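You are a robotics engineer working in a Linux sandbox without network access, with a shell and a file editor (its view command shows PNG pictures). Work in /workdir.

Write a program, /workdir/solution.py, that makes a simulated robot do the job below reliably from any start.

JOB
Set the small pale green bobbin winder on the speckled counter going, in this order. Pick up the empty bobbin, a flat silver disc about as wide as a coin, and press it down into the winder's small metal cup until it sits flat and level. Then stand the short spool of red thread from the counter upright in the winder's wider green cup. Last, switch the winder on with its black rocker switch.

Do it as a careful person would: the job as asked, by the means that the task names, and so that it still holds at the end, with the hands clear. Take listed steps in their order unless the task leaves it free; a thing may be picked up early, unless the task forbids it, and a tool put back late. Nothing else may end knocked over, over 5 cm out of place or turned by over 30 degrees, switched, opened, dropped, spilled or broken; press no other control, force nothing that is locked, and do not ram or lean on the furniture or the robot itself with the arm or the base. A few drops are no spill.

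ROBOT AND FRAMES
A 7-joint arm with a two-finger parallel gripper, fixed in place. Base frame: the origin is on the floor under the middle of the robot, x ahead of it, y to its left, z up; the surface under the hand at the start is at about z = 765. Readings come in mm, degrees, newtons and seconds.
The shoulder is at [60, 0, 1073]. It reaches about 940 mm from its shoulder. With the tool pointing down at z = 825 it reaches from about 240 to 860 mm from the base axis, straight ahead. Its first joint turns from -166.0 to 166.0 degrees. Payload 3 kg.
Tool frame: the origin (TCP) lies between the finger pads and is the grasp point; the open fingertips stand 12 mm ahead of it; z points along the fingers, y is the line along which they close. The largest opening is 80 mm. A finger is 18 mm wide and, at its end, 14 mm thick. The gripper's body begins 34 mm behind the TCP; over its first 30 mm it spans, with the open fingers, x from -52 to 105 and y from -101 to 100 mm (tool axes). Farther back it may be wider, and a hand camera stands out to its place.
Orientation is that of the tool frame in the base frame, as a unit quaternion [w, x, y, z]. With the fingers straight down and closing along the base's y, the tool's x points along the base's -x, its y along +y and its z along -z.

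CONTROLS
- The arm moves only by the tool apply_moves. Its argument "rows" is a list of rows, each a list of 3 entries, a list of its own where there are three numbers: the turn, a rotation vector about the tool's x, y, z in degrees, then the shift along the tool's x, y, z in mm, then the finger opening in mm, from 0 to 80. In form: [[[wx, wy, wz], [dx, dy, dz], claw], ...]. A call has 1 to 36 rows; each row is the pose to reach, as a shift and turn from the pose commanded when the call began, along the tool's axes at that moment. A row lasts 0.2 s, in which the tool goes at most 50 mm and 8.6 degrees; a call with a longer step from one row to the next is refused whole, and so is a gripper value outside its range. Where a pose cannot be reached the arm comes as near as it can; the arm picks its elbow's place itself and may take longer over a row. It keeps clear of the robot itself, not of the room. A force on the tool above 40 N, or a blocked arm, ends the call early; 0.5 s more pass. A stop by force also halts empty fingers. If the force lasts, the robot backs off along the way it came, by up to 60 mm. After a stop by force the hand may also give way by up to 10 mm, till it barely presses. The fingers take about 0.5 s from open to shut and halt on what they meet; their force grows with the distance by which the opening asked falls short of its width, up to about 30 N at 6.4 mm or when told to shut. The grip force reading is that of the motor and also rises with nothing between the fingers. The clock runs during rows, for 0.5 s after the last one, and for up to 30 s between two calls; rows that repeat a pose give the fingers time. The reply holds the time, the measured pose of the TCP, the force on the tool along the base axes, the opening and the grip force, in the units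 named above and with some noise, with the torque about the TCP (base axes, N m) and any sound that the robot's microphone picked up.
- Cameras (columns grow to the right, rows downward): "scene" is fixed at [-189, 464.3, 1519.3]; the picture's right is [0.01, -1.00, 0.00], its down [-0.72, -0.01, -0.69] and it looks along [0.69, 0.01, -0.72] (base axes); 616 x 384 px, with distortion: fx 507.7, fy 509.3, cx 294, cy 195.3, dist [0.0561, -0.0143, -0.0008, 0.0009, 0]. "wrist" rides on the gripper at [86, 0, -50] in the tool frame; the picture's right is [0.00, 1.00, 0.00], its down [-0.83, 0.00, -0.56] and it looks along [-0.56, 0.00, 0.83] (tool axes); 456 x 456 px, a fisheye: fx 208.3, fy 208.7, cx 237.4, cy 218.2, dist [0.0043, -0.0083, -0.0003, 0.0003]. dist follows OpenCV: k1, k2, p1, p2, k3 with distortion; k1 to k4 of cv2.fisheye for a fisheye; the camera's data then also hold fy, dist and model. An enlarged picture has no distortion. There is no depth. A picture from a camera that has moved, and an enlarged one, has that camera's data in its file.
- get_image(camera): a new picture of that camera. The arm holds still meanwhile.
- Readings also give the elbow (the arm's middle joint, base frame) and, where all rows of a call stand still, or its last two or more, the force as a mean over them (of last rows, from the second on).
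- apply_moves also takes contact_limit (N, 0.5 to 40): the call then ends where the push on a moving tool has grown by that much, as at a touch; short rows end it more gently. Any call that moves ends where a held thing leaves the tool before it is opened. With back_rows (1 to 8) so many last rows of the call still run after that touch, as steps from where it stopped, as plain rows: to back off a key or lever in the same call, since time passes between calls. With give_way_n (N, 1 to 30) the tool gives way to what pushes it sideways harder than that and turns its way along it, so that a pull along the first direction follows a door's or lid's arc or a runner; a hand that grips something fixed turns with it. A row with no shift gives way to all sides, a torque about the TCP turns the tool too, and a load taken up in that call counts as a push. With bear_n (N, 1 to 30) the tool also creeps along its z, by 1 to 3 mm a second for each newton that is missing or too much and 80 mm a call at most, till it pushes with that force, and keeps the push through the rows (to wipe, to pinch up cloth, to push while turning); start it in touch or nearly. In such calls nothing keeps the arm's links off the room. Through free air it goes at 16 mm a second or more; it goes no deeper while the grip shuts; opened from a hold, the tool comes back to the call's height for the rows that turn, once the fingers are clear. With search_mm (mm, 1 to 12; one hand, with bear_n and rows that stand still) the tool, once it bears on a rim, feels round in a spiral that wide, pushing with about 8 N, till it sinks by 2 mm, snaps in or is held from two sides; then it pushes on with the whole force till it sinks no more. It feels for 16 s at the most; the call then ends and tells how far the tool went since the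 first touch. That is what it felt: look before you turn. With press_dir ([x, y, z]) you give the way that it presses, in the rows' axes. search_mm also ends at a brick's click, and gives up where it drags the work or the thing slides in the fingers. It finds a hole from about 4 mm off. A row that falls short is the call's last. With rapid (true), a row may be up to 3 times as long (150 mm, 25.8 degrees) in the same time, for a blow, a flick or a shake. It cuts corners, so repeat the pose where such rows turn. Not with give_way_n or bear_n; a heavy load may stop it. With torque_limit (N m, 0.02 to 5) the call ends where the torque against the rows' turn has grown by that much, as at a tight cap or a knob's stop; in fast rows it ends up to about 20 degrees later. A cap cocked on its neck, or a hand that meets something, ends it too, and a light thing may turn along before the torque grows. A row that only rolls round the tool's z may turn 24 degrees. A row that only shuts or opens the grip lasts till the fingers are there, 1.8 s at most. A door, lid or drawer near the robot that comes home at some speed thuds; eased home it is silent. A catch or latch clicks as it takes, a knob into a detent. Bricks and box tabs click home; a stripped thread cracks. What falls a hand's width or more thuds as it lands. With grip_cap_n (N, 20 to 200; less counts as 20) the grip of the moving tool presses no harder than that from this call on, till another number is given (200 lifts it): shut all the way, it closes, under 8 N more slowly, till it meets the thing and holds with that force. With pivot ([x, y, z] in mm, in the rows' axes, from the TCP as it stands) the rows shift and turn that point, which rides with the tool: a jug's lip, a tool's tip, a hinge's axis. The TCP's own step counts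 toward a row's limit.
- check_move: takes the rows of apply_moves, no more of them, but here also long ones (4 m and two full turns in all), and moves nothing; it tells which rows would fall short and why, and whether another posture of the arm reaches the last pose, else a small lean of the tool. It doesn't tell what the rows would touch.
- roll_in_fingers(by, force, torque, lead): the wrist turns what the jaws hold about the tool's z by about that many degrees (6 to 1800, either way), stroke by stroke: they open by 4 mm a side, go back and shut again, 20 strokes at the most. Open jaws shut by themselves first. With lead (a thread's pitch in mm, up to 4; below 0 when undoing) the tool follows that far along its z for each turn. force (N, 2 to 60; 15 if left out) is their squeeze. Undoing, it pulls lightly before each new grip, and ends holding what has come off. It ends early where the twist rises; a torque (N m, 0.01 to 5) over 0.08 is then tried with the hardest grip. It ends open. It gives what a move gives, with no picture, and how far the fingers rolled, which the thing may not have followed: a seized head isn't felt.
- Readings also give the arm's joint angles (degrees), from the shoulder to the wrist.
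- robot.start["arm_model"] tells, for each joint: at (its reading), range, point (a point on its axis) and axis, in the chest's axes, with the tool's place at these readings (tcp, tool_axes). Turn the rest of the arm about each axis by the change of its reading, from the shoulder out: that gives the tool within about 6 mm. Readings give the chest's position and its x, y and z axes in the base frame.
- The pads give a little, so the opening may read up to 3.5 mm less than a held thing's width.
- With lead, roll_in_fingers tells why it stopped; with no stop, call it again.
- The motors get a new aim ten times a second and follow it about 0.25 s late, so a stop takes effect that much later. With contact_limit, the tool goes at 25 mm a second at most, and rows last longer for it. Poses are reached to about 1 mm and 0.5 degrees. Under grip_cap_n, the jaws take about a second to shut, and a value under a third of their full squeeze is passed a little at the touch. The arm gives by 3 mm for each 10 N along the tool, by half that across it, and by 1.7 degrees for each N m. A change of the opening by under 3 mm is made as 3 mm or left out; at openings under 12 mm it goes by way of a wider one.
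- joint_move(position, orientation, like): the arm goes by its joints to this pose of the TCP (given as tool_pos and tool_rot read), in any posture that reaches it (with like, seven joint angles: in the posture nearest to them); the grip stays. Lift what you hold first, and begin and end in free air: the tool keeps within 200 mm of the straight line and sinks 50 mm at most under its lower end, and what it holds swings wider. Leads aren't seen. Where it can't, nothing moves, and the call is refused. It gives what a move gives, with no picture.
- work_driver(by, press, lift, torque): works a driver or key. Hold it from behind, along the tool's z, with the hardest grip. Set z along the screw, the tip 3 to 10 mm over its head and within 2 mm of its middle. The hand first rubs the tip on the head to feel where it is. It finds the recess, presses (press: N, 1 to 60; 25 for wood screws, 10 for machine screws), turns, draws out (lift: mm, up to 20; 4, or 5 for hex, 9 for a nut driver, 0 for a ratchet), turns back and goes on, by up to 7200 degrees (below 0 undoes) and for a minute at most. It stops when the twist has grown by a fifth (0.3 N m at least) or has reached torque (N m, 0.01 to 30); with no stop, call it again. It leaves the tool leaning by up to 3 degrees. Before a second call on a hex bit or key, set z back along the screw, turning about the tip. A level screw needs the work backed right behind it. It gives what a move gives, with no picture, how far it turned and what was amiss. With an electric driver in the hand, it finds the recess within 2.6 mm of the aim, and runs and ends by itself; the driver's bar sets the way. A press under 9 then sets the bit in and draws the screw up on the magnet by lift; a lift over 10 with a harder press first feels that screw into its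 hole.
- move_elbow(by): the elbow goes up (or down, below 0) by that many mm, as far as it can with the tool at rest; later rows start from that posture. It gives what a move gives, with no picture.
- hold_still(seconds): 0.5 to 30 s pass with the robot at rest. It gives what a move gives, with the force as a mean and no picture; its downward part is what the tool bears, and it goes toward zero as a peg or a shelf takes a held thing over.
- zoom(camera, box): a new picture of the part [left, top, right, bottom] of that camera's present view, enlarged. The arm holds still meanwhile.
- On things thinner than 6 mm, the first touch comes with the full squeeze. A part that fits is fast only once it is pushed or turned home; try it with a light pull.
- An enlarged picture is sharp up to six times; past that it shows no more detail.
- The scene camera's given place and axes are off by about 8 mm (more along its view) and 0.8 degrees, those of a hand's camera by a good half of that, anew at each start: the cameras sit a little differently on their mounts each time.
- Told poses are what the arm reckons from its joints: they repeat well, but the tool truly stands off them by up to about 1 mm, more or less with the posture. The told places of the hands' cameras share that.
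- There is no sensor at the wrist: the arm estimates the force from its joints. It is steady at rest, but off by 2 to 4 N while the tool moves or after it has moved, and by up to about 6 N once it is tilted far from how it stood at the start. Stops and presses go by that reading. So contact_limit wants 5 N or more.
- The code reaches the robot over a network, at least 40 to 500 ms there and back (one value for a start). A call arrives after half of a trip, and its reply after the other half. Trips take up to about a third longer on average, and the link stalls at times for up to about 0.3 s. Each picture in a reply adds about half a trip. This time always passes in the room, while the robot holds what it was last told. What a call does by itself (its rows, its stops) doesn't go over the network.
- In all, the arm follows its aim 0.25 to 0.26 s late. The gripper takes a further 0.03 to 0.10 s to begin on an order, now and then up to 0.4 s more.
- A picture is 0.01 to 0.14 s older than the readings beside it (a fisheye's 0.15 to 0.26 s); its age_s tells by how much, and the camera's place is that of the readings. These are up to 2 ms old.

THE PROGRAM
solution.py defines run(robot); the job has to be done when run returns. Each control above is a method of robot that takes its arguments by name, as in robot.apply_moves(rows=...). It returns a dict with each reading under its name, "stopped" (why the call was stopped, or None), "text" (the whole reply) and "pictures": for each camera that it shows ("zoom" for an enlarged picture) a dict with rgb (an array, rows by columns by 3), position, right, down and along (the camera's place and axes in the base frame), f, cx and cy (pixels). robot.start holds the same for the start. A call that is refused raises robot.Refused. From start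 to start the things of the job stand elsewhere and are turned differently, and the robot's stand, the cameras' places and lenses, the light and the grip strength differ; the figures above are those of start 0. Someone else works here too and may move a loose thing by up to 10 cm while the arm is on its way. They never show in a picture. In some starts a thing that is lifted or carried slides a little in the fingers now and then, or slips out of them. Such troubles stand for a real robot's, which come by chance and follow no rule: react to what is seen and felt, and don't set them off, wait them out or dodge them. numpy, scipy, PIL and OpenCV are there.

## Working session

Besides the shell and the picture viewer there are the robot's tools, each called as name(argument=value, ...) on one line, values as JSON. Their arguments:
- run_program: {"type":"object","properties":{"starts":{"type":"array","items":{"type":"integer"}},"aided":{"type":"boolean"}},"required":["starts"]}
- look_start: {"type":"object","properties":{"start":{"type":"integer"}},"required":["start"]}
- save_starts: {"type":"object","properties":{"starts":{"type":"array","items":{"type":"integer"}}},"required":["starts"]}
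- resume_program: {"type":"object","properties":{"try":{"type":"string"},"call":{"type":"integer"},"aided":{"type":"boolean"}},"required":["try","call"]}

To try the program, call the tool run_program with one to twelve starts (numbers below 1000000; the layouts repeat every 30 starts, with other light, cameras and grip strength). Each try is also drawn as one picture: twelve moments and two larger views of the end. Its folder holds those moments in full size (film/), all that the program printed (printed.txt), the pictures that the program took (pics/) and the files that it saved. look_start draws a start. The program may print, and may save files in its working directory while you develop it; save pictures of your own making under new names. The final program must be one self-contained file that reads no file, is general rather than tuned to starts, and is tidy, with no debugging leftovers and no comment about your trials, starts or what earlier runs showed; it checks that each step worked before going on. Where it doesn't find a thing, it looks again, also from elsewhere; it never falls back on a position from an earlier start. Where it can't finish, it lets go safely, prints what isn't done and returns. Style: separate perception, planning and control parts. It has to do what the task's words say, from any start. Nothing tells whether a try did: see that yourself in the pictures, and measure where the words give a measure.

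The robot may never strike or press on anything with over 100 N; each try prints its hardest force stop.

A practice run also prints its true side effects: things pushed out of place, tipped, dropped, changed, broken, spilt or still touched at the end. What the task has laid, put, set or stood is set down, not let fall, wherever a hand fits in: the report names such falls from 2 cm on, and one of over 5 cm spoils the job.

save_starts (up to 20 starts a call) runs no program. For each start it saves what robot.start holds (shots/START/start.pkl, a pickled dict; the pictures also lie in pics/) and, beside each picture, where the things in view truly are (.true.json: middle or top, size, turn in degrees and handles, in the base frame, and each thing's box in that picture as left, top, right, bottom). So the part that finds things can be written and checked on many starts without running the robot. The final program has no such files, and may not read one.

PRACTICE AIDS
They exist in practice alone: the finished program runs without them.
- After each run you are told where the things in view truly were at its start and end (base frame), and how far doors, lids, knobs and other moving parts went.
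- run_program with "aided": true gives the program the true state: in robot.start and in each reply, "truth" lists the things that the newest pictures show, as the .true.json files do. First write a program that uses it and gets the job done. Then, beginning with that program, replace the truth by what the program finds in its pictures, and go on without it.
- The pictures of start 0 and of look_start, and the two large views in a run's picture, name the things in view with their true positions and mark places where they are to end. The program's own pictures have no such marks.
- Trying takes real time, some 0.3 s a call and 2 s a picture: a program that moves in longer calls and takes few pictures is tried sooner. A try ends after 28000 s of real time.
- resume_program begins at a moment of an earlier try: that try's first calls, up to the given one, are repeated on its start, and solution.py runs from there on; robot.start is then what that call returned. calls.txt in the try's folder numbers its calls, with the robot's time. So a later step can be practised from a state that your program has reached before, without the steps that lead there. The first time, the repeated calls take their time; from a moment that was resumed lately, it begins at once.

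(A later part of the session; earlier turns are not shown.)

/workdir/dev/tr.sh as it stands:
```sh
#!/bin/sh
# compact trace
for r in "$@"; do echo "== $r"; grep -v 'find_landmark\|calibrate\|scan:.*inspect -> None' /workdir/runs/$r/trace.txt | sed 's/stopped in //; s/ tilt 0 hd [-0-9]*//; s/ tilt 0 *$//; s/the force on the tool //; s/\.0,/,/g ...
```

run_program(starts=[70,80,81,82,83,84,85,86], aided=true)

```text
start 70: the program ran to its end; ended at 246 s after 220 calls; force stops 0; side effects: none; picture: runs/048_start70/film.png
truly, at the start (base frame, mm): empty bobbin middle [28.0, 541.0, 771.0], turned 87.0 degrees; bobbin winder bobbin seat top [483.0, 670.0, 811.0], turned -45.0 degrees; thread spool middle [370.0, 254.0, 786.0], turned -105.0 degrees; bobbin winder spool holder top [435.0, 725.0, 808.0], turned -45.0 degrees; bobbin winder power switch middle [435.0, 675.0, 813.0], turned to -7.0 degrees (shut -7.0, open 7.0); sewing machine handwheel middle [271.0, 733.0, 985.0], turned to 0.0 degrees (shut 0.0, open 360.0); thread spool middle [325.0, 467.0, 786.0], turned 45.0 degrees; sewing machine stitch dial middle [167.0, 739.0, 915.0], turned to 0.0 degrees (shut 0.0, open 70.0); laminator reverse button middle [562.0, 498.0, 858.0], slid to -0.0 (shut 0.0, open 3.0); thread spool middle [191.0, 827.0, 1071.0], turned 45.0 degrees; bobbin winder spindle cup middle [483.0, 670.0, 811.0], turned to 0.0 degrees (shut 0.0, open 360.0); sewing machine power switch middle [265.0, 739.0, 805.0], turned to -7.0 degrees (shut -7.0, open 7.0); bobbin winder middle [453.0, 693.0, 794.0], turned -45.0 degrees; card in a laminating pouch middle [530.0, 276.0, 795.0], turned -45.0 degrees
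truly, at the end (base frame, mm): empty bobbin middle [483.0, 671.0, 817.0], turned 132.0 degrees; bobbin winder bobbin seat top [483.0, 670.0, 811.0], turned -57.0 degrees; thread spool middle [434.0, 724.0, 829.0], turned 94.0 degrees; bobbin winder spool holder top [435.0, 725.0, 808.0], turned -45.0 degrees; bobbin winder power switch middle [435.0, 676.0, 813.0], turned to 7.0 degrees (shut -7.0, open 7.0); thread spool middle [325.0, 467.0, 786.0], turned 45.0 degrees; sewing machine handwheel middle [271.0, 733.0, 985.0], turned to 0.0 degrees (shut 0.0, open 360.0); sewing machine power switch middle [265.0, 739.0, 805.0], turned to -7.0 degrees (shut -7.0, open 7.0); bobbin winder spindle cup middle [483.0, 670.0, 811.0], turned to 3228.0 degrees (shut 0.0, open 360.0); bobbin winder middle [453.0, 693.0, 794.0], turned -45.0 degrees; sewing machine stitch dial middle [167.0, 739.0, 915.0], turned to 0.0 degrees (shut 0.0, open 70.0); laminator reverse button middle [562.0, 498.0, 858.0], slid to -0.0 (shut 0.0, open 3.0); thread spool middle [191.0, 827.0, 1071.0], turned 45.0 degrees; card in a laminating pouch middle [530.0, 276.0, 795.0], turned -45.0 degrees; sewing machine middle [129.0, 893.0, 915.0], turned -45.0 degrees; laminator middle [651.0, 396.0, 810.0], turned -45.0 degrees
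truly, parts that move: bobbin winder power switch turns from -7 (shut) to 7 (open) degrees: -7 at the start, -7 to 7 on the way, 7 at the end; sewing machine handwheel turns from 0 (shut) to 360 (open) degrees: 0 at the start, 0 to 0 on the way, 0 at the end; sewing machine stitch dial turns from 0 (shut) to 70 (open) degrees: 0 at the start, 0 to 0 on the way, 0 at the end; laminator reverse button slides from 0 (shut) to 3 (open) mm: -0 at the start, -0 to -0 on the way, -0 at the end; bobbin winder spindle cup turns from 0 (shut) to 360 (open) degrees: 0 at the start, -1.2 to 3228 on the way, 3228 at the end; sewing machine power switch turns from -7 (shut) to 7 (open) degrees: -7 at the start, -7 to -7 on the way, -7 at the end; sewing machine bobbin door turns from 0 (shut) to 92 (open) degrees: 0 at the start, 0 to 0 on the way, 0 at the end; sewing machine start button slides from 0 (shut) to 3 (open) mm: -0 at the start, -0 to -0 on the way, -0 at the end
Done: the bobbin and the spool are in their cups and the winder runs.

start 80: the program ran to its end; ended at 83 s after 80 calls; force stops 0; side effects: none; picture: runs/048_start80/film.png
truly, at the start (base frame, mm): empty bobbin middle [267.0, 675.0, 771.0], turned 41.0 degrees; bobbin winder bobbin seat top [412.0, 670.0, 811.0], turned -45.0 degrees; thread spool middle [315.0, 631.0, 786.0], turned 105.0 degrees; bobbin winder spool holder top [364.0, 725.0, 808.0], turned -45.0 degrees; bobbin winder power switch middle [364.0, 675.0, 813.0], turned to -7.0 degrees (shut -7.0, open 7.0); laminator reverse button middle [491.0, 499.0, 858.0], slid to -0.0 (shut 0.0, open 3.0); thread spool middle [255.0, 467.0, 786.0], turned 45.0 degrees; card in a laminating pouch middle [460.0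, 276.0, 795.0], turned -45.0 degrees; sewing machine handwheel middle [200.0, 733.0, 985.0], turned to 0.0 degrees (shut 0.0, open 360.0); laminator middle [580.0, 396.0, 810.0], turned -45.0 degrees
truly, at the end (base frame, mm): empty bobbin middle [267.0, 675.0, 771.0], turned 41.0 degrees; bobbin winder bobbin seat top [412.0, 670.0, 811.0], turned -45.0 degrees; thread spool middle [315.0, 631.0, 786.0], turned 105.0 degrees; bobbin winder spool holder top [364.0, 725.0, 808.0], turned -45.0 degrees; bobbin winder power switch middle [364.0, 675.0, 813.0], turned to -7.0 degrees (shut -7.0, open 7.0); thread spool middle [255.0, 467.0, 786.0], turned 45.0 degrees; sewing machine handwheel middle [200.0, 733.0, 985.0], turned to 0.0 degrees (shut 0.0, open 360.0); sewing machine stitch dial middle [96.0, 739.0, 915.0], turned to 0.0 degrees (shut 0.0, open 70.0); laminator reverse button middle [491.0, 499.0, 858.0], slid to -0.0 (shut 0.0, open 3.0); sewing machine power switch middle [194.0, 739.0, 805.0], turned to -7.0 degrees (shut -7.0, open 7.0); thread spool middle [120.0, 827.0, 1071.0], turned 45.0 degrees; bobbin winder spindle cup middle [412.0, 670.0, 811.0], turned to 0.0 degrees (shut 0.0, open 360.0); bobbin winder middle [382.0, 693.0, 794.0], turned -45.0 degrees; card in a laminating pouch middle [460.0, 276.0, 795.0], turned -45.0 degrees; sewing machine middle [58.0, 893.0, 915.0], turned -45.0 degrees
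truly, parts that move: bobbin winder power switch turns from -7 (shut) to 7 (open) degrees: -7 at the start, -7 to -7 on the way, -7 at the end; laminator reverse button slides from 0 (shut) to 3 (open) mm: -0 at the start, -0 to -0 on the way, -0 at the end; sewing machine handwheel turns from 0 (shut) to 360 (open) degrees: 0 at the start, 0 to 0 on the way, 0 at the end; sewing machine stitch dial turns from 0 (shut) to 70 (open) degrees: 0 at the start, 0 to 0 on the way, 0 at the end; sewing machine power switch turns from -7 (shut) to 7 (open) degrees: -7 at the start, -7 to -7 on the way, -7 at the end; bobbin winder spindle cup turns from 0 (shut) to 360 (open) degrees: 0 at the start, 0 to 0 on the way, 0 at the end
                                                                                    ~~~~~^^^^^^^^^^^^^^^
  File "solution.py", line 1930, in _take
    job.check_load()
    ~~~~~~~~~~~~~~^^
  File "solution.py", line 1712, in check_load
    before, now = self.held, self.eyes.load(self.held)
                             ~~~~~~~~~~~~~~^^^^^^^^^^^
  File "solution.py", line 1874, in g
    try: r=f(*a,**k)
           ~^^^^^^^^
  File "solution.py", line 857, in load
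    thing = expected.carried_by(pose)
            ^^^^^^^^^^^^^^^^^^^
AttributeError: 'NoneType' object has no attribute 'carried_by'

start 81: the program ran to its end; ended at 348 s after 318 calls; force stops 0; side effects: none; picture: runs/048_start81/film.png
truly, at the start (base frame, mm): empty bobbin middle [346.0, 544.0, 771.0], turned 164.0 degrees; bobbin winder bobbin seat top [448.0, 705.0, 811.0], turned -45.0 degrees; thread spool middle [165.0, 448.0, 786.0], turned 144.0 degrees; bobbin winder spool holder top [400.0, 760.0, 808.0], turned -45.0 degrees; bobbin winder power switch middle [400.0, 711.0, 813.0], turned to -7.0 degrees (shut -7.0, open 7.0)
truly, at the end (base frame, mm): empty bobbin middle [449.0, 705.0, 821.0], turned -12.0 degrees; bobbin winder bobbin seat top [448.0, 705.0, 811.0], turned -37.0 degrees; thread spool middle [165.0, 448.0, 786.0], turned 144.0 degrees; bobbin winder spool holder top [400.0, 760.0, 808.0], turned -45.0 degrees; bobbin winder power switch middle [400.0, 711.0, 813.0], turned to -7.0 degrees (shut -7.0, open 7.0); thread spool middle [290.0, 502.0, 786.0], turned 45.0 degrees; sewing machine handwheel middle [236.0, 768.0, 985.0], turned to 0.0 degrees (shut 0.0, open 360.0); sewing machine stitch dial middle [131.0, 775.0, 915.0], turned to 0.0 degrees (shut 0.0, open 70.0); laminator reverse button middle [527.0, 534.0, 858.0], slid to -0.0 (shut 0.0, open 3.0); sewing machine power switch middle [230.0, 774.0, 805.0], turned to -7.0 degrees (shut -7.0, open 7.0); thread spool middle [156.0, 863.0, 1071.0], turned 45.0 degrees; bobbin winder spindle cup middle [448.0, 705.0, 811.0], turned to 8.4 degrees (shut 0.0, open 360.0); bobbin winder middle [417.0, 728.0, 794.0], turned -45.0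 degrees; card in a laminating pouch middle [495.0, 311.0, 796.0], turned -45.0 degrees; sewing machine middle [94.0, 928.0, 915.0], turned -45.0 degrees
truly, parts that move: bobbin winder power switch turns from -7 (shut) to 7 (open) degrees: -7 at the start, -7 to -7 on the way, -7 at the end; sewing machine handwheel turns from 0 (shut) to 360 (open) degrees: 0 at the start, 0 to 0 on the way, 0 at the end; sewing machine stitch dial turns from 0 (shut) to 70 (open) degrees: 0 at the start, 0 to 0 on the way, 0 at the end; laminator reverse button slides from 0 (shut) to 3 (open) mm: -0 at the start, -0 to -0 on the way, -0 at the end; sewing machine power switch turns from -7 (shut) to 7 (open) degrees: -7 at the start, -7 to -7 on the way, -7 at the end; bobbin winder spindle cup turns from 0 (shut) to 360 (open) degrees: 0 at the start, 0 to 8.4 on the way, 8.4 at the end
Stopped because the bobbin is nowhere in sight where the hand can take it. Not done: seat the bobbin in the metal cup; stand the red spool in the green cup; switch the winder on.

start 82: the program ran to its end; ended at 196 s after 208 calls; force stops 0; side effects: none; picture: runs/048_start82/film.png
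truly, at the start (base frame, mm): empty bobbin middle [126.0, 477.0, 771.0], turned 112.0 degrees; bobbin winder bobbin seat top [448.0, 634.0, 811.0], turned -45.0 degrees; thread spool middle [229.0, 517.0, 786.0], turned -93.0 degrees; bobbin winder spool holder top [400.0, 689.0, 808.0], turned -45.0 degrees; bobbin winder power switch middle [400.0, 640.0, 813.0], turned to -7.0 degrees (shut -7.0, open 7.0); sewing machine handwheel middle [236.0, 698.0, 985.0], turned to 0.0 degrees (shut 0.0, open 360.0); thread spool middle [156.0, 792.0, 1071.0], turned 45.0 degrees; sewing machine stitch dial middle [131.0, 704.0, 915.0], turned to 0.0 degrees (shut 0.0, open 70.0); thread spool middle [290.0, 431.0, 786.0], turned 45.0 degrees; sewing machine power switch middle [230.0, 704.0, 805.0], turned to -7.0 degrees (shut -7.0, open 7.0); laminator reverse button middle [527.0, 463.0, 858.0], slid to -0.0 (shut 0.0, open 3.0); bobbin winder spindle cup middle [448.0, 634.0, 811.0], turned to 0.0 degrees (shut 0.0, open 360.0); bobbin winder middle [417.0, 658.0, 794.0], turned -45.0 degrees; sewing machine middle [94.0, 857.0, 915.0], turned -45.0 degrees
truly, at the end (base frame, mm): empty bobbin middle [447.0, 633.0, 817.0], turned -80.0 degrees; bobbin winder bobbin seat top [448.0, 634.0, 811.0], turned 121.0 degrees; thread spool middle [398.0, 688.0, 829.0], turned -3.0 degrees; bobbin winder spool holder top [400.0, 689.0, 808.0], turned -45.0 degrees; bobbin winder power switch middle [399.0, 640.0, 813.0], turned to 7.0 degrees (shut -7.0, open 7.0); thread spool middle [290.0, 431.0, 786.0], turned 45.0 degrees; sewing machine handwheel middle [236.0, 698.0, 985.0], turned to 0.0 degrees (shut 0.0, open 360.0); sewing machine power switch middle [230.0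, 704.0, 805.0], turned to -7.0 degrees (shut -7.0, open 7.0); bobbin winder spindle cup middle [448.0, 634.0, 811.0], turned to 3045.7 degrees (shut 0.0, open 360.0); bobbin winder middle [417.0, 658.0, 794.0], turned -45.0 degrees; sewing machine stitch dial middle [131.0, 704.0, 915.0], turned to 0.0 degrees (shut 0.0, open 70.0); laminator reverse button middle [527.0, 463.0, 858.0], slid to -0.0 (shut 0.0, open 3.0); thread spool middle [156.0, 792.0, 1071.0], turned 45.0 degrees; card in a laminating pouch middle [495.0, 240.0, 795.0], turned -45.0 degrees; sewing machine middle [94.0, 857.0, 915.0], turned -45.0 degrees; laminator middle [615.0, 360.0, 810.0], turned -45.0 degrees
truly, parts that move: bobbin winder power switch turns from -7 (shut) to 7 (open) degrees: -7 at the start, -7 to 7 on the way, 7 at the end; sewing machine handwheel turns from 0 (shut) to 360 (open) degrees: 0 at the start, 0 to 0 on the way, 0 at the end; sewing machine stitch dial turns from 0 (shut) to 70 (open) degrees: 0 at the start, 0 to 0 on the way, 0 at the end; sewing machine power switch turns from -7 (shut) to 7 (open) degrees: -7 at the start, -7 to -7 on the way, -7 at the end; laminator reverse button slides from 0 (shut) to 3 (open) mm: -0 at the start, -0 to -0 on the way, -0 at the end; bobbin winder spindle cup turns from 0 (shut) to 360 (open) degrees: 0 at the start, 0 to 3045.7 on the way, 3045.7 at the end
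Done: the bobbin and the spool are in their cups and the winder runs.

start 83: the program ran to its end; ended at 93 s after 82 calls; force stops 1, the hardest at 40 N; side effects: none; picture: runs/048_start83/film.png
truly, at the start (base frame, mm): empty bobbin middle [370.0, 564.0, 771.0], turned -148.0 degrees; bobbin winder bobbin seat top [483.0, 670.0, 811.0], turned -45.0 degrees; thread spool middle [252.0, 354.0, 786.0], turned -132.0 degrees; bobbin winder spool holder top [435.0, 725.0, 808.0], turned -45.0 degrees; bobbin winder power switch middle [435.0, 675.0, 813.0], turned to -7.0 degrees (shut -7.0, open 7.0); card in a laminating pouch middle [530.0, 276.0, 795.0], turned -45.0 degrees; laminator reverse button middle [562.0, 499.0, 858.0], slid to -0.0 (shut 0.0, open 3.0); thread spool middle [325.0, 467.0, 786.0], turned 45.0 degrees
truly, at the end (base frame, mm): empty bobbin middle [484.0, 671.0, 817.0], turned 113.0 degrees; bobbin winder bobbin seat top [484.0, 671.0, 811.0], turned -177.0 degrees; thread spool middle [435.0, 725.0, 829.0], turned -72.0 degrees; bobbin winder spool holder top [435.0, 725.0, 808.0], turned -44.0 degrees; bobbin winder power switch middle [436.0, 676.0, 813.0], turned to 7.0 degrees (shut -7.0, open 7.0); thread spool middle [325.0, 467.0, 786.0], turned 45.0 degrees; sewing machine handwheel middle [271.0, 733.0, 985.0], turned to 0.0 degrees (shut 0.0, open 360.0); sewing machine power switch middle [265.0, 739.0, 805.0], turned to -7.0 degrees (shut -7.0, open 7.0); bobbin winder spindle cup middle [484.0, 671.0, 811.0], turned to 2747.0 degrees (shut 0.0, open 360.0); bobbin winder middle [453.0, 694.0, 794.0], turned -44.0 degrees; sewing machine stitch dial middle [166.0, 739.0, 915.0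], turned to 0.0 degrees (shut 0.0, open 70.0); laminator reverse button middle [562.0, 499.0, 858.0], slid to -0.0 (shut 0.0, open 3.0); card in a laminating pouch middle [530.0, 276.0, 795.0], turned -45.0 degrees; sewing machine middle [129.0, 893.0, 915.0], turned -45.0 degrees; laminator middle [651.0, 396.0, 810.0], turned -45.0 degrees; bobbin winder cord middle [602.0, 797.0, 796.0]
truly, parts that move: bobbin winder power switch turns from -7 (shut) to 7 (open) degrees: -7 at the start, -7 to 7 on the way, 7 at the end; laminator reverse button slides from 0 (shut) to 3 (open) mm: -0 at the start, -0 to -0 on the way, -0 at the end; sewing machine handwheel turns from 0 (shut) to 360 (open) degrees: 0 at the start, 0 to 0 on the way, 0 at the end; sewing machine stitch dial turns from 0 (shut) to 70 (open) degrees: 0 at the start, 0 to 0 on the way, 0 at the end; sewing machine power switch turns from -7 (shut) to 7 (open) degrees: -7 at the start, -7 to -7 on the way, -7 at the end; bobbin winder spindle cup turns from 0 (shut) to 360 (open) degrees: 0 at the start, -0.9 to 2747 on the way, 2747 at the end; thread drawer slides from 0 (shut) to 379 (open) mm: 0 at the start, 0 to 0 on the way, 0 at the end
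Done: the bobbin and the spool are in their cups and the winder runs.

start 84: the program ran to its end; ended at 145 s after 123 calls; force stops 0; side effects: none; picture: runs/048_start84/film.png
truly, at the start (base frame, mm): empty bobbin middle [357.0, 390.0, 771.0], turned 65.0 degrees; bobbin winder bobbin seat top [765.0, 132.0, 811.0], turned -90.0 degrees; thread spool middle [371.0, 163.0, 786.0], turned 0.0 degrees; bobbin winder spool holder top [770.0, 205.0, 808.0], turned -90.0 degrees; bobbin winder power switch middle [735.0, 170.0, 813.0], turned to -7.0 degrees (shut -7.0, open 7.0); sewing machine handwheel middle [660.0, 326.0, 985.0], turned to 0.0 degrees (shut 0.0, open 360.0); sewing machine stitch dial middle [590.0, 405.0, 915.0], turned to 0.0 degrees (shut 0.0, open 70.0); thread spool middle [670.0, 450.0, 1071.0], turned 0.0 degrees; thread spool middle [510.0, 100.0, 786.0], turned 0.0 degrees; sewing machine power switch middle [660.0, 335.0, 805.0], turned to -7.0 degrees (shut -7.0, open 7.0); sewing machine middle [673.0, 540.0, 915.0], turned -90.0 degrees; bobbin winder spindle cup middle [765.0, 132.0, 811.0], turned to 0.0 degrees (shut 0.0, open 360.0); bobbin winder middle [760.0, 170.0, 794.0], turned -90.0 degrees; sewing machine foot lever middle [660.0, 609.0, 933.0], turned to 0.2 degrees (shut 0.0, open 40.0); laminator reverse button middle [700.0, -45.0, 858.0], slid to -0.0 (shut 0.0, open 3.0); leather bookmark middle [420.0, 570.0, 766.0], turned -90.0 degrees
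truly, at the end (base frame, mm): empty bobbin middle [771.0, 132.0, 817.0], turned 6.0 degrees; bobbin winder bobbin seat top [771.0, 132.0, 811.0], turned 118.0 degrees; thread spool middle [772.0, 205.0, 829.0], turned 174.0 degrees; bobbin winder spool holder top [772.0, 205.0, 808.0], turned -87.0 degrees; bobbin winder power switch middle [739.0, 169.0, 813.0], turned to 7.0 degrees (shut -7.0, open 7.0); thread spool middle [510.0, 100.0, 786.0], turned 0.0 degrees; sewing machine handwheel middle [660.0, 326.0, 985.0], turned to 0.0 degrees (shut 0.0, open 360.0); sewing machine power switch middle [660.0, 335.0, 805.0], turned to -7.0 degrees (shut -7.0, open 7.0); bobbin winder spindle cup middle [771.0, 132.0, 811.0], turned to 3084.3 degrees (shut 0.0, open 360.0); bobbin winder middle [764.0, 170.0, 794.0], turned -87.0 degrees; laminator reverse button middle [700.0, -45.0, 858.0], slid to -0.0 (shut 0.0, open 3.0); sewing machine stitch dial middle [590.0, 405.0, 915.0], turned to 0.0 degrees (shut 0.0, open 70.0); card in a laminating pouch middle [520.0, -180.0, 795.0], turned -90.0 degrees; thread spool middle [670.0, 450.0, 1071.0], turned 0.0 degrees; laminator middle [690.0, -180.0, 810.0], turned -90.0 degrees; sewing machine middle [673.0, 540.0, 915.0], turned -90.0 degrees
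truly, parts that move: bobbin winder power switch turns from -7 (shut) to 7 (open) degrees: -7 at the start, -7 to 7 on the way, 7 at the end; sewing machine handwheel turns from 0 (shut) to 360 (open) degrees: 0 at the start, 0 to 0 on the way, 0 at the end; sewing machine stitch dial turns from 0 (shut) to 70 (open) degrees: 0 at the start, 0 to 0 on the way, 0 at the end; sewing machine power switch turns from -7 (shut) to 7 (open) degrees: -7 at the start, -7 to -7 on the way, -7 at the end; bobbin winder spindle cup turns from 0 (shut) to 360 (open) degrees: 0 at the start, -0.5 to 3084.3 on the way, 3084.3 at the end; sewing machine foot lever turns from 0 (shut) to 40 (open) degrees: 0.2 at the start, 0.2 to 0.2 on the way, 0.2 at the end; laminator reverse button slides from 0 (shut) to 3 (open) mm: -0 at the start, -0 to -0 on the way, -0 at the end; sewing machine bobbin door turns from 0 (shut) to 92 (open) degrees: 0 at the start, 0 to 0 on the way, 0 at the end
Done: the bobbin and the spool are in their cups and the winder runs.

start 85: the program ran to its end; ended at 233 s after 228 calls; force stops 0; side effects: none; picture: runs/048_start85/film.png
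truly, at the start (base frame, mm): empty bobbin middle [84.0, 422.0, 771.0], turned -101.0 degrees; bobbin winder bobbin seat top [448.0, 564.0, 811.0], turned -45.0 degrees; thread spool middle [358.0, 122.0, 786.0], turned 98.0 degrees; bobbin winder spool holder top [400.0, 619.0, 808.0], turned -45.0 degrees; bobbin winder power switch middle [400.0, 569.0, 813.0], turned to -7.0 degrees (shut -7.0, open 7.0); card in a laminating pouch middle [495.0, 170.0, 795.0], turned -45.0 degrees; laminator reverse button middle [527.0, 392.0, 858.0], slid to -0.0 (shut 0.0, open 3.0); thread spool middle [290.0, 361.0, 786.0], turned 45.0 degrees; laminator middle [615.0, 290.0, 810.0], turned -45.0 degrees
truly, at the end (base frame, mm): empty bobbin middle [447.0, 565.0, 817.0], turned 150.0 degrees; bobbin winder bobbin seat top [448.0, 564.0, 811.0], turned 44.0 degrees; thread spool middle [400.0, 619.0, 829.0], turned -61.0 degrees; bobbin winder spool holder top [400.0, 619.0, 808.0], turned -45.0 degrees; bobbin winder power switch middle [400.0, 570.0, 813.0], turned to 7.0 degrees (shut -7.0, open 7.0); thread spool middle [290.0, 361.0, 786.0], turned 45.0 degrees; sewing machine handwheel middle [236.0, 627.0, 985.0], turned to 0.0 degrees (shut 0.0, open 360.0); sewing machine power switch middle [230.0, 633.0, 805.0], turned to -7.0 degrees (shut -7.0, open 7.0); bobbin winder spindle cup middle [448.0, 564.0, 811.0], turned to 12329.6 degrees (shut 0.0, open 360.0); bobbin winder middle [417.0, 587.0, 794.0], turned -45.0 degrees; sewing machine stitch dial middle [131.0, 633.0, 915.0], turned to 0.0 degrees (shut 0.0, open 70.0); laminator reverse button middle [527.0, 392.0, 858.0], slid to -0.0 (shut 0.0, open 3.0); thread spool middle [156.0, 721.0,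 1071.0], turned 45.0 degrees; card in a laminating pouch middle [495.0, 170.0, 795.0], turned -45.0 degrees; sewing machine middle [94.0, 787.0, 915.0], turned -45.0 degrees; laminator middle [615.0, 290.0, 810.0], turned -45.0 degrees
truly, parts that move: bobbin winder power switch turns from -7 (shut) to 7 (open) degrees: -7 at the start, -7 to 7 on the way, 7 at the end; laminator reverse button slides from 0 (shut) to 3 (open) mm: -0 at the start, -0 to -0 on the way, -0 at the end; sewing machine handwheel turns from 0 (shut) to 360 (open) degrees: 0 at the start, 0 to 0 on the way, 0 at the end; sewing machine stitch dial turns from 0 (shut) to 70 (open) degrees: 0 at the start, 0 to 0 on the way, 0 at the end; sewing machine power switch turns from -7 (shut) to 7 (open) degrees: -7 at the start, -7 to -7 on the way, -7 at the end; bobbin winder spindle cup turns from 0 (shut) to 360 (open) degrees: 0 at the start, -3.1 to 12329.6 on the way, 12329.6 at the end
Done: the bobbin and the spool are in their cups and the winder runs.

start 86: the program ran to its end; ended at 384 s after 272 calls; force stops 0; side effects: none; picture: runs/048_start86/film.png
truly, at the start (base frame, mm): empty bobbin middle [281.0, 472.0, 771.0], turned 1.0 degrees; bobbin winder bobbin seat top [483.0, 599.0, 811.0], turned -45.0 degrees; thread spool middle [196.0, 395.0, 786.0], turned 79.0 degrees; bobbin winder spool holder top [435.0, 654.0, 808.0], turned -45.0 degrees; bobbin winder power switch middle [435.0, 605.0, 813.0], turned to -7.0 degrees (shut -7.0, open 7.0); card in a laminating pouch middle [530.0, 205.0, 795.0], turned -45.0 degrees
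truly, at the end (base frame, mm): empty bobbin middle [483.0, 600.0, 817.0], turned 177.0 degrees; bobbin winder bobbin seat top [483.0, 599.0, 811.0], turned 92.0 degrees; thread spool middle [436.0, 654.0, 829.0], turned 131.0 degrees; bobbin winder spool holder top [435.0, 655.0, 808.0], turned -45.0 degrees; bobbin winder power switch middle [435.0, 605.0, 813.0], turned to 7.0 degrees (shut -7.0, open 7.0); thread spool middle [325.0, 396.0, 786.0], turned 45.0 degrees; sewing machine handwheel middle [271.0, 662.0, 985.0], turned to 0.0 degrees (shut 0.0, open 360.0); sewing machine power switch middle [265.0, 668.0, 805.0], turned to -7.0 degrees (shut -7.0, open 7.0); bobbin winder spindle cup middle [483.0, 599.0, 811.0], turned to 12376.9 degrees (shut 0.0, open 360.0); bobbin winder middle [453.0, 623.0, 794.0], turned -45.0 degrees; sewing machine stitch dial middle [166.0, 668.0, 915.0], turned to 0.0 degrees (shut 0.0, open 70.0); laminator reverse button middle [562.0, 428.0, 858.0], slid to -0.0 (shut 0.0, open 3.0); thread spool middle [191.0, 757.0, 1071.0], turned 45.0 degrees; card in a laminating pouch middle [530.0, 205.0, 795.0], turned -45.0 degrees; sewing machine middle [129.0, 822.0, 915.0], turned -45.0 degrees; laminator middle [651.0, 325.0, 810.0], turned -45.0 degrees
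truly, parts that move: bobbin winder power switch turns from -7 (shut) to 7 (open) degrees: -7 at the start, -7 to 7 on the way, 7 at the end; sewing machine handwheel turns from 0 (shut) to 360 (open) degrees: 0 at the start, 0 to 0 on the way, 0 at the end; sewing machine stitch dial turns from 0 (shut) to 70 (open) degrees: 0 at the start, 0 to 0 on the way, 0 at the end; laminator reverse button slides from 0 (shut) to 3 (open) mm: -0 at the start, -0 to -0 on the way, -0 at the end; sewing machine power switch turns from -7 (shut) to 7 (open) degrees: -7 at the start, -7 to -7 on the way, -7 at the end; bobbin winder spindle cup turns from 0 (shut) to 360 (open) degrees: 0 at the start, 0 to 12376.9 on the way, 12376.9 at the end
Done: the bobbin and the spool are in their cups and the winder runs.
```

```bash
cd /workdir && ls && wc -l src/*.py && sh dev/tr.sh 048_start85 | tail -60
```

```text
build.sh
dev
m0.png
m1.png
m2.png
m3.png
m4.png
old
pics
runs
shots
solution.py
src
start0
tab.py
tab2.py
v.png
   19 src/p0_head.py
   99 src/p1_geometry.py
   94 src/p1b_things.py
   89 src/p2a_view.py
  142 src/p2b_find.py
  259 src/p2c_spool.py
  169 src/p2d_eyes.py
  212 src/p3_planning.py
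  286 src/p3b_planner.py
  119 src/p4_control.py
  337 src/p5_task.py
 1825 total
 70.8 #86 load:bobbin.scan -> None 
 78.5 #107 load:bobbin.scan -> None 
 87.8 #128 load:bobbin.scan -> None 
 87.8 #128 load:bobbin.take_hints -> ([-17.9, -142.1, 9.8], [-84.2, -9.4, 11], [195, 28.5, 11.4], [-156.9, -195.8, 9.9], [23.9, 41.8, 53.1]) (9s)
113.0 joint n4 (bobbin [-10, -148.2, 10.7] tilt 88 hd 22 TRUE [-8.7, -147.7, 10] tilt 90, 0.85)
113.0 #136 load:bobbin.examine -> bobbin [-10, -148.2, 10.7] tilt 88 hd 22 TRUE [-8.7, -147.7, 10] tilt 90 
113.0 grasp -> plan [-10, -148.2, 16.7] cost 8 yaw 250 pitch 10 top 100
120.7 GRIP w 20.2
121.7 #141 set_down.set_down -> plan [-9.7, -156.2, 16.6] cost 2 yaw 260 pitch 15 top 37 
127.1 #144 stop: row 12: changed by as much as [-9.7, -155.7, 17.3] w 10.9 []
127.1 #144 touch dz 0.7 xy err [0.3 0.3] joints [ 40. 35. 22. 117. -10. 44. 32.]
129.8 #147 let_go.inspect -> None 
129.8 #155 let_go.scan -> None 
138.1 #158 look_into_cup:bobbin.inspect -> None 
147.2 joint n4 (bobbin [-10.5, -158.7, 10.7] tilt 90 hd -10 TRUE [-10.1, -159, 10] tilt 90, 0.64)
147.2 #166 load:bobbin.examine -> bobbin [-10.5, -158.7, 10.7] tilt 90 hd -10 TRUE [-10.1, -159, 10] tilt 90 
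147.2 grasp -> plan [-10.5, -158.7, 17.1] cost 27 yaw 350 pitch -10 top 100
156.8 GRIP w 18.4
157.8 #172 insert.load -> load[0.7, 0.3, 6.5] lean -91.3 at [-10.5, -158.8, 30.4] TRUE [-10.1, -159, 30] tilt 90 
157.8 #172 insert.insertion -> None 
157.8 #172 load:bobbin.insert -> False 
157.8 #172 set_down.set_down -> plan [-9.7, -156.2, 15.6] cost 53 yaw 460 pitch 40 top 37 
162.4 #174 set_down.load -> load[0.6, -0.6, 6.3] lean -40.2 at [-10.8, -151.8, 31.5] TRUE [-10.8, -151.3, 32] tilt 40 
167.0 #176 stop: row 13: changed by as much as [-9.6, -156, 15.1] w 18.4 []
167.0 #176 touch dz -0.4 xy err [0.2 0. ] joints [ 33. 33. 26. 127. -149. 22. -38.]
169.8 #179 let_go.inspect -> bobbin [-10.1, -158.9, 5.9] TRUE [-9.4, -158.3, 6]
169.8 grasp -> plan [-8.7, -158.4, 19.6] cost 7 yaw 380 pitch 20 top 73
173.4 #182 pick_up.inspect -> bobbin [-10.2, -158.6, 5.9] TRUE [-9.4, -158.3, 6]
178.1 GRIP w 18.9
179.0 #186 insert.load -> load[-6.5, 0.1, 12] lean -0.6 at [-10.1, -158.6, 25.7] TRUE [-9.4, -158.3, 26]
179.0 #186 insert.insertion -> plan [37.6, 5.9, 65.4] cost 1 yaw 450 pitch 21 top 85 
182.2 #188 insert.winder_at -> frame [-0, -0.4, 0] 0.2 
182.2 #189 insert.load -> load[-6.3, -0.5, 12.4] lean 1.3 at [38.2, -56.9, 71.7] TRUE [38.7, -56.5, 72] tilt 1 
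184.4 #191 insert.load -> load[-6.4, -0.3, 12.2] lean 0.6 at [38.1, 4.5, 72] TRUE [38, 5, 72] tilt 1 
188.2 #193 stop: row 8: changed by as much as [37.7, 7.3, 65.6] w 18.9 []
188.2 #193 touch dz 0.1 xy err [0.2 1. ] joints [ 25. 43. 30. 106. -59. 24. -129.]
189.5 #195 bobbin_is_level.bobbin_in_cup -> bobbin [37.6, 5.6, 52.2] tilt 2 hd 82 TRUE [38, 6.4, 52]
189.5 #195 insert.bobbin_is_level -> True 
189.5 #195 load:bobbin.insert -> True 
192.4 #198 let_go.inspect -> bobbin [37.3, 5.3, 51.9] TRUE [38, 6.4, 52]
192.4 grasp -> plan [286.3, -372.4, 31] cost 9 yaw 270 pitch 20 top 124
199.2 #202 pick_up.inspect -> red spool [286.7, -371.6, 21] TRUE [286.9, -371.2, 21]
204.1 GRIP w 27.5
205.1 #206 insert.load -> load[-2.4, 0.2, 8] lean -0.0 at [287.2, -371.5, 41.8] TRUE [287.6, -371.9, 41]
205.1 #206 insert.insertion -> plan [-35.1, 9, 72.3] cost 4 yaw 470 pitch 20 top 103 
212.5 #209 insert.winder_at -> frame [-0.2, -0.4, 0] 0.2 
212.5 #210 insert.load -> load[-3.1, -0.8, 8] lean 0.6 at [-14.2, -49.2, 94.3] TRUE [-13.6, -48, 94] tilt 1 
214.3 #212 insert.load -> load[-2.9, -0.5, 8] lean 0.4 at [-35, 10.2, 94.8] TRUE [-34.1, 10.7, 95]
219.6 #215 stop: row 13: changed by as much as [-35.6, 9.6, 72.8] w 27.5 []
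219.6 #215 touch dz 0.3 xy err [-0.1 1.4] joints [ 24. 49. 40. 101. -57. 27. -149.]
220.9 #216 load:spool.insert -> True 
223.4 #219 let_go.inspect -> red spool [-35.7, 9.2, 64] TRUE [-34.8, 9.9, 64]
225.0 #221 look_into_cup:bobbin.inspect -> bobbin [39, 4.3, 51.9] TRUE [36.6, 5, 52]
225.0 #222 look_into_cup:spool.inspect -> red spool [-35.8, 9, 64] TRUE [-34.8, 9.9, 64]
225.0 #222 .count_seated -> 2 
226.8 GRIP w 0.0
226.8 #223 switch_on.switch_press -> plan [-0.1, -29.1, 66.4] cost 1 yaw 450 pitch 20 top 150 
230.2 #225 stop: row 7: changed by as much as [-0.6, -28.2, 65.8] w 0.0 []
230.2 #225 touch dz 2.4 xy err [0.3 1. ] joints [ 26. 41. 32. 111. -63. 24. -121.]
233.1 #228 switch_on.lamp -> True 
```

```bash
cd /workdir && sh dev/tr.sh 048_start81 | tail -60
```

```text
== 048_start81
 1.1 #4 survey.rough_winder -> frame [13.7, -21.8, 0] 0.1 
 22.0 #17 survey.exact_winder -> frame [-2.5, -1.2, 0] 0.4 
 22.0 SCENARIO edge_cup
 24.9 #19 look_into_cup:bobbin.inspect -> None 
 27.7 #30 scan:bobbin.inspect -> bobbin [78.6, -181.7, 5.9] TRUE [79.7, -181, 6]
 27.7 #30 .scan -> bobbin [78.6, -181.7, 5.9] TRUE [79.7, -181, 6]
 27.7 grasp -> plan [81.5, -183.4, 20] cost 13 yaw 330 pitch 45 top 270
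 36.8 #33 pick_up.inspect -> bobbin [78.3, -182.3, 5.9] TRUE [79.7, -181, 6]
 45.1 #38 let_go.inspect -> None 
 45.1 #46 let_go.scan -> None 
 52.9 #48 look_into_cup:bobbin.inspect -> None 
 55.7 #59 scan:bobbin.inspect -> bobbin [69.7, -95.4, 5.9] TRUE [71.2, -94.7, 6]
 55.7 #59 .scan -> bobbin [69.7, -95.4, 5.9] TRUE [71.2, -94.7, 6]
 55.7 grasp -> plan [71.1, -92.3, 20] cost 9 yaw 425 pitch 45 top 270
 63.1 #62 pick_up.inspect -> bobbin [69, -95.8, 5.9] TRUE [71.2, -94.7, 6]
 69.4 #66 .load -> load[-12.5, -0.5, 7.8] lean 2.6 at [69.1, -95.9, 25.6] TRUE [70.5, -95.4, 25]
 78.2 #69 stop: row 5: changed by as much as [43.8, -8.7, 62.8] w 18.4 []
 78.2 #69 touch dz 0.9 xy err [ 1.1 -0.8] joints [ 40. 56. 24. 86. -28. 14. -1.]
 78.2 PUT
 81.2 #72 let_go.inspect -> None 
 81.2 #80 let_go.scan -> None 
 90.1 #82 look_into_cup:bobbin.inspect -> None 
 93.6 #95 load:bobbin.scan -> None 
105.6 #110 load:bobbin.scan -> None 
115.0 #131 load:bobbin.scan -> None 
126.4 #152 load:bobbin.scan -> None 
139.1 #173 load:bobbin.scan -> None 
139.1 #173 load:bobbin.take_hints -> ([117.3, -220.1, 8.1], [212.7, 23.6, 10.7], [-158.4, -199.9, 10.6], [169.5, -220.1, 10.5], [201.3, 5.4, 10.3]) (11s)
171.6 joint n4 (bobbin [117.5, -222.6, 9.6] tilt 25 hd -42 TRUE [38.7, 5.7, 56] tilt 90, 0.10)
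171.6 #181 load:bobbin.examine -> None 
171.6 #181 load:bobbin.examine -> None 
171.6 #181 load:bobbin.examine -> None 
192.3 joint n4 (bobbin [173.6, -231, 11.8] tilt 50 hd 132 TRUE [38.7, 5.7, 56] tilt 90, 0.08)
192.3 #190 load:bobbin.examine -> None 
207.6 joint n1 (bobbin [210.1, 16.5, 11.5] tilt 44 hd 45 TRUE [38.7, 5.7, 56] tilt 90, 0.16)
207.6 #196 load:bobbin.examine -> None 
207.6 #196 load:bobbin.examine -> None (3s)
218.2 #199 look_into_cup:bobbin.inspect -> None 
221.4 #212 load:bobbin.scan -> None 
233.2 #227 load:bobbin.scan -> None 
242.4 #248 load:bobbin.scan -> None 
254.2 #269 load:bobbin.scan -> None 
267.1 #290 load:bobbin.scan -> None 
267.1 #290 load:bobbin.take_hints -> ([-243.1, 84.4, 10.3], [116.2, -220.2, 10.8], [-6, 76, 11], [169.4, -220.1, 10.6], [-107.1, -249.5, 10]) (9s)
267.1 #290 load:bobbin.examine -> None 
297.6 joint n4 (bobbin [117.7, -223.2, 11.2] tilt 42 hd -64 TRUE [38.7, 5.7, 56] tilt 90, 0.06)
297.6 #298 load:bobbin.examine -> None 
297.6 #298 load:bobbin.examine -> None 
316.8 joint n4 (bobbin [174, -222.6, 12] tilt 86 hd 86 TRUE [38.7, 5.7, 56] tilt 90, 0.06)
316.8 #307 load:bobbin.examine -> None 
336.4 joint n4 (bobbin [-117.9, -249.5, 11.7] tilt 47 hd -44 TRUE [38.7, 5.7, 56] tilt 90, 0.07)
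336.4 #316 load:bobbin.examine -> None (3s)
336.4 #316 load:bobbin.examine -> None 
```

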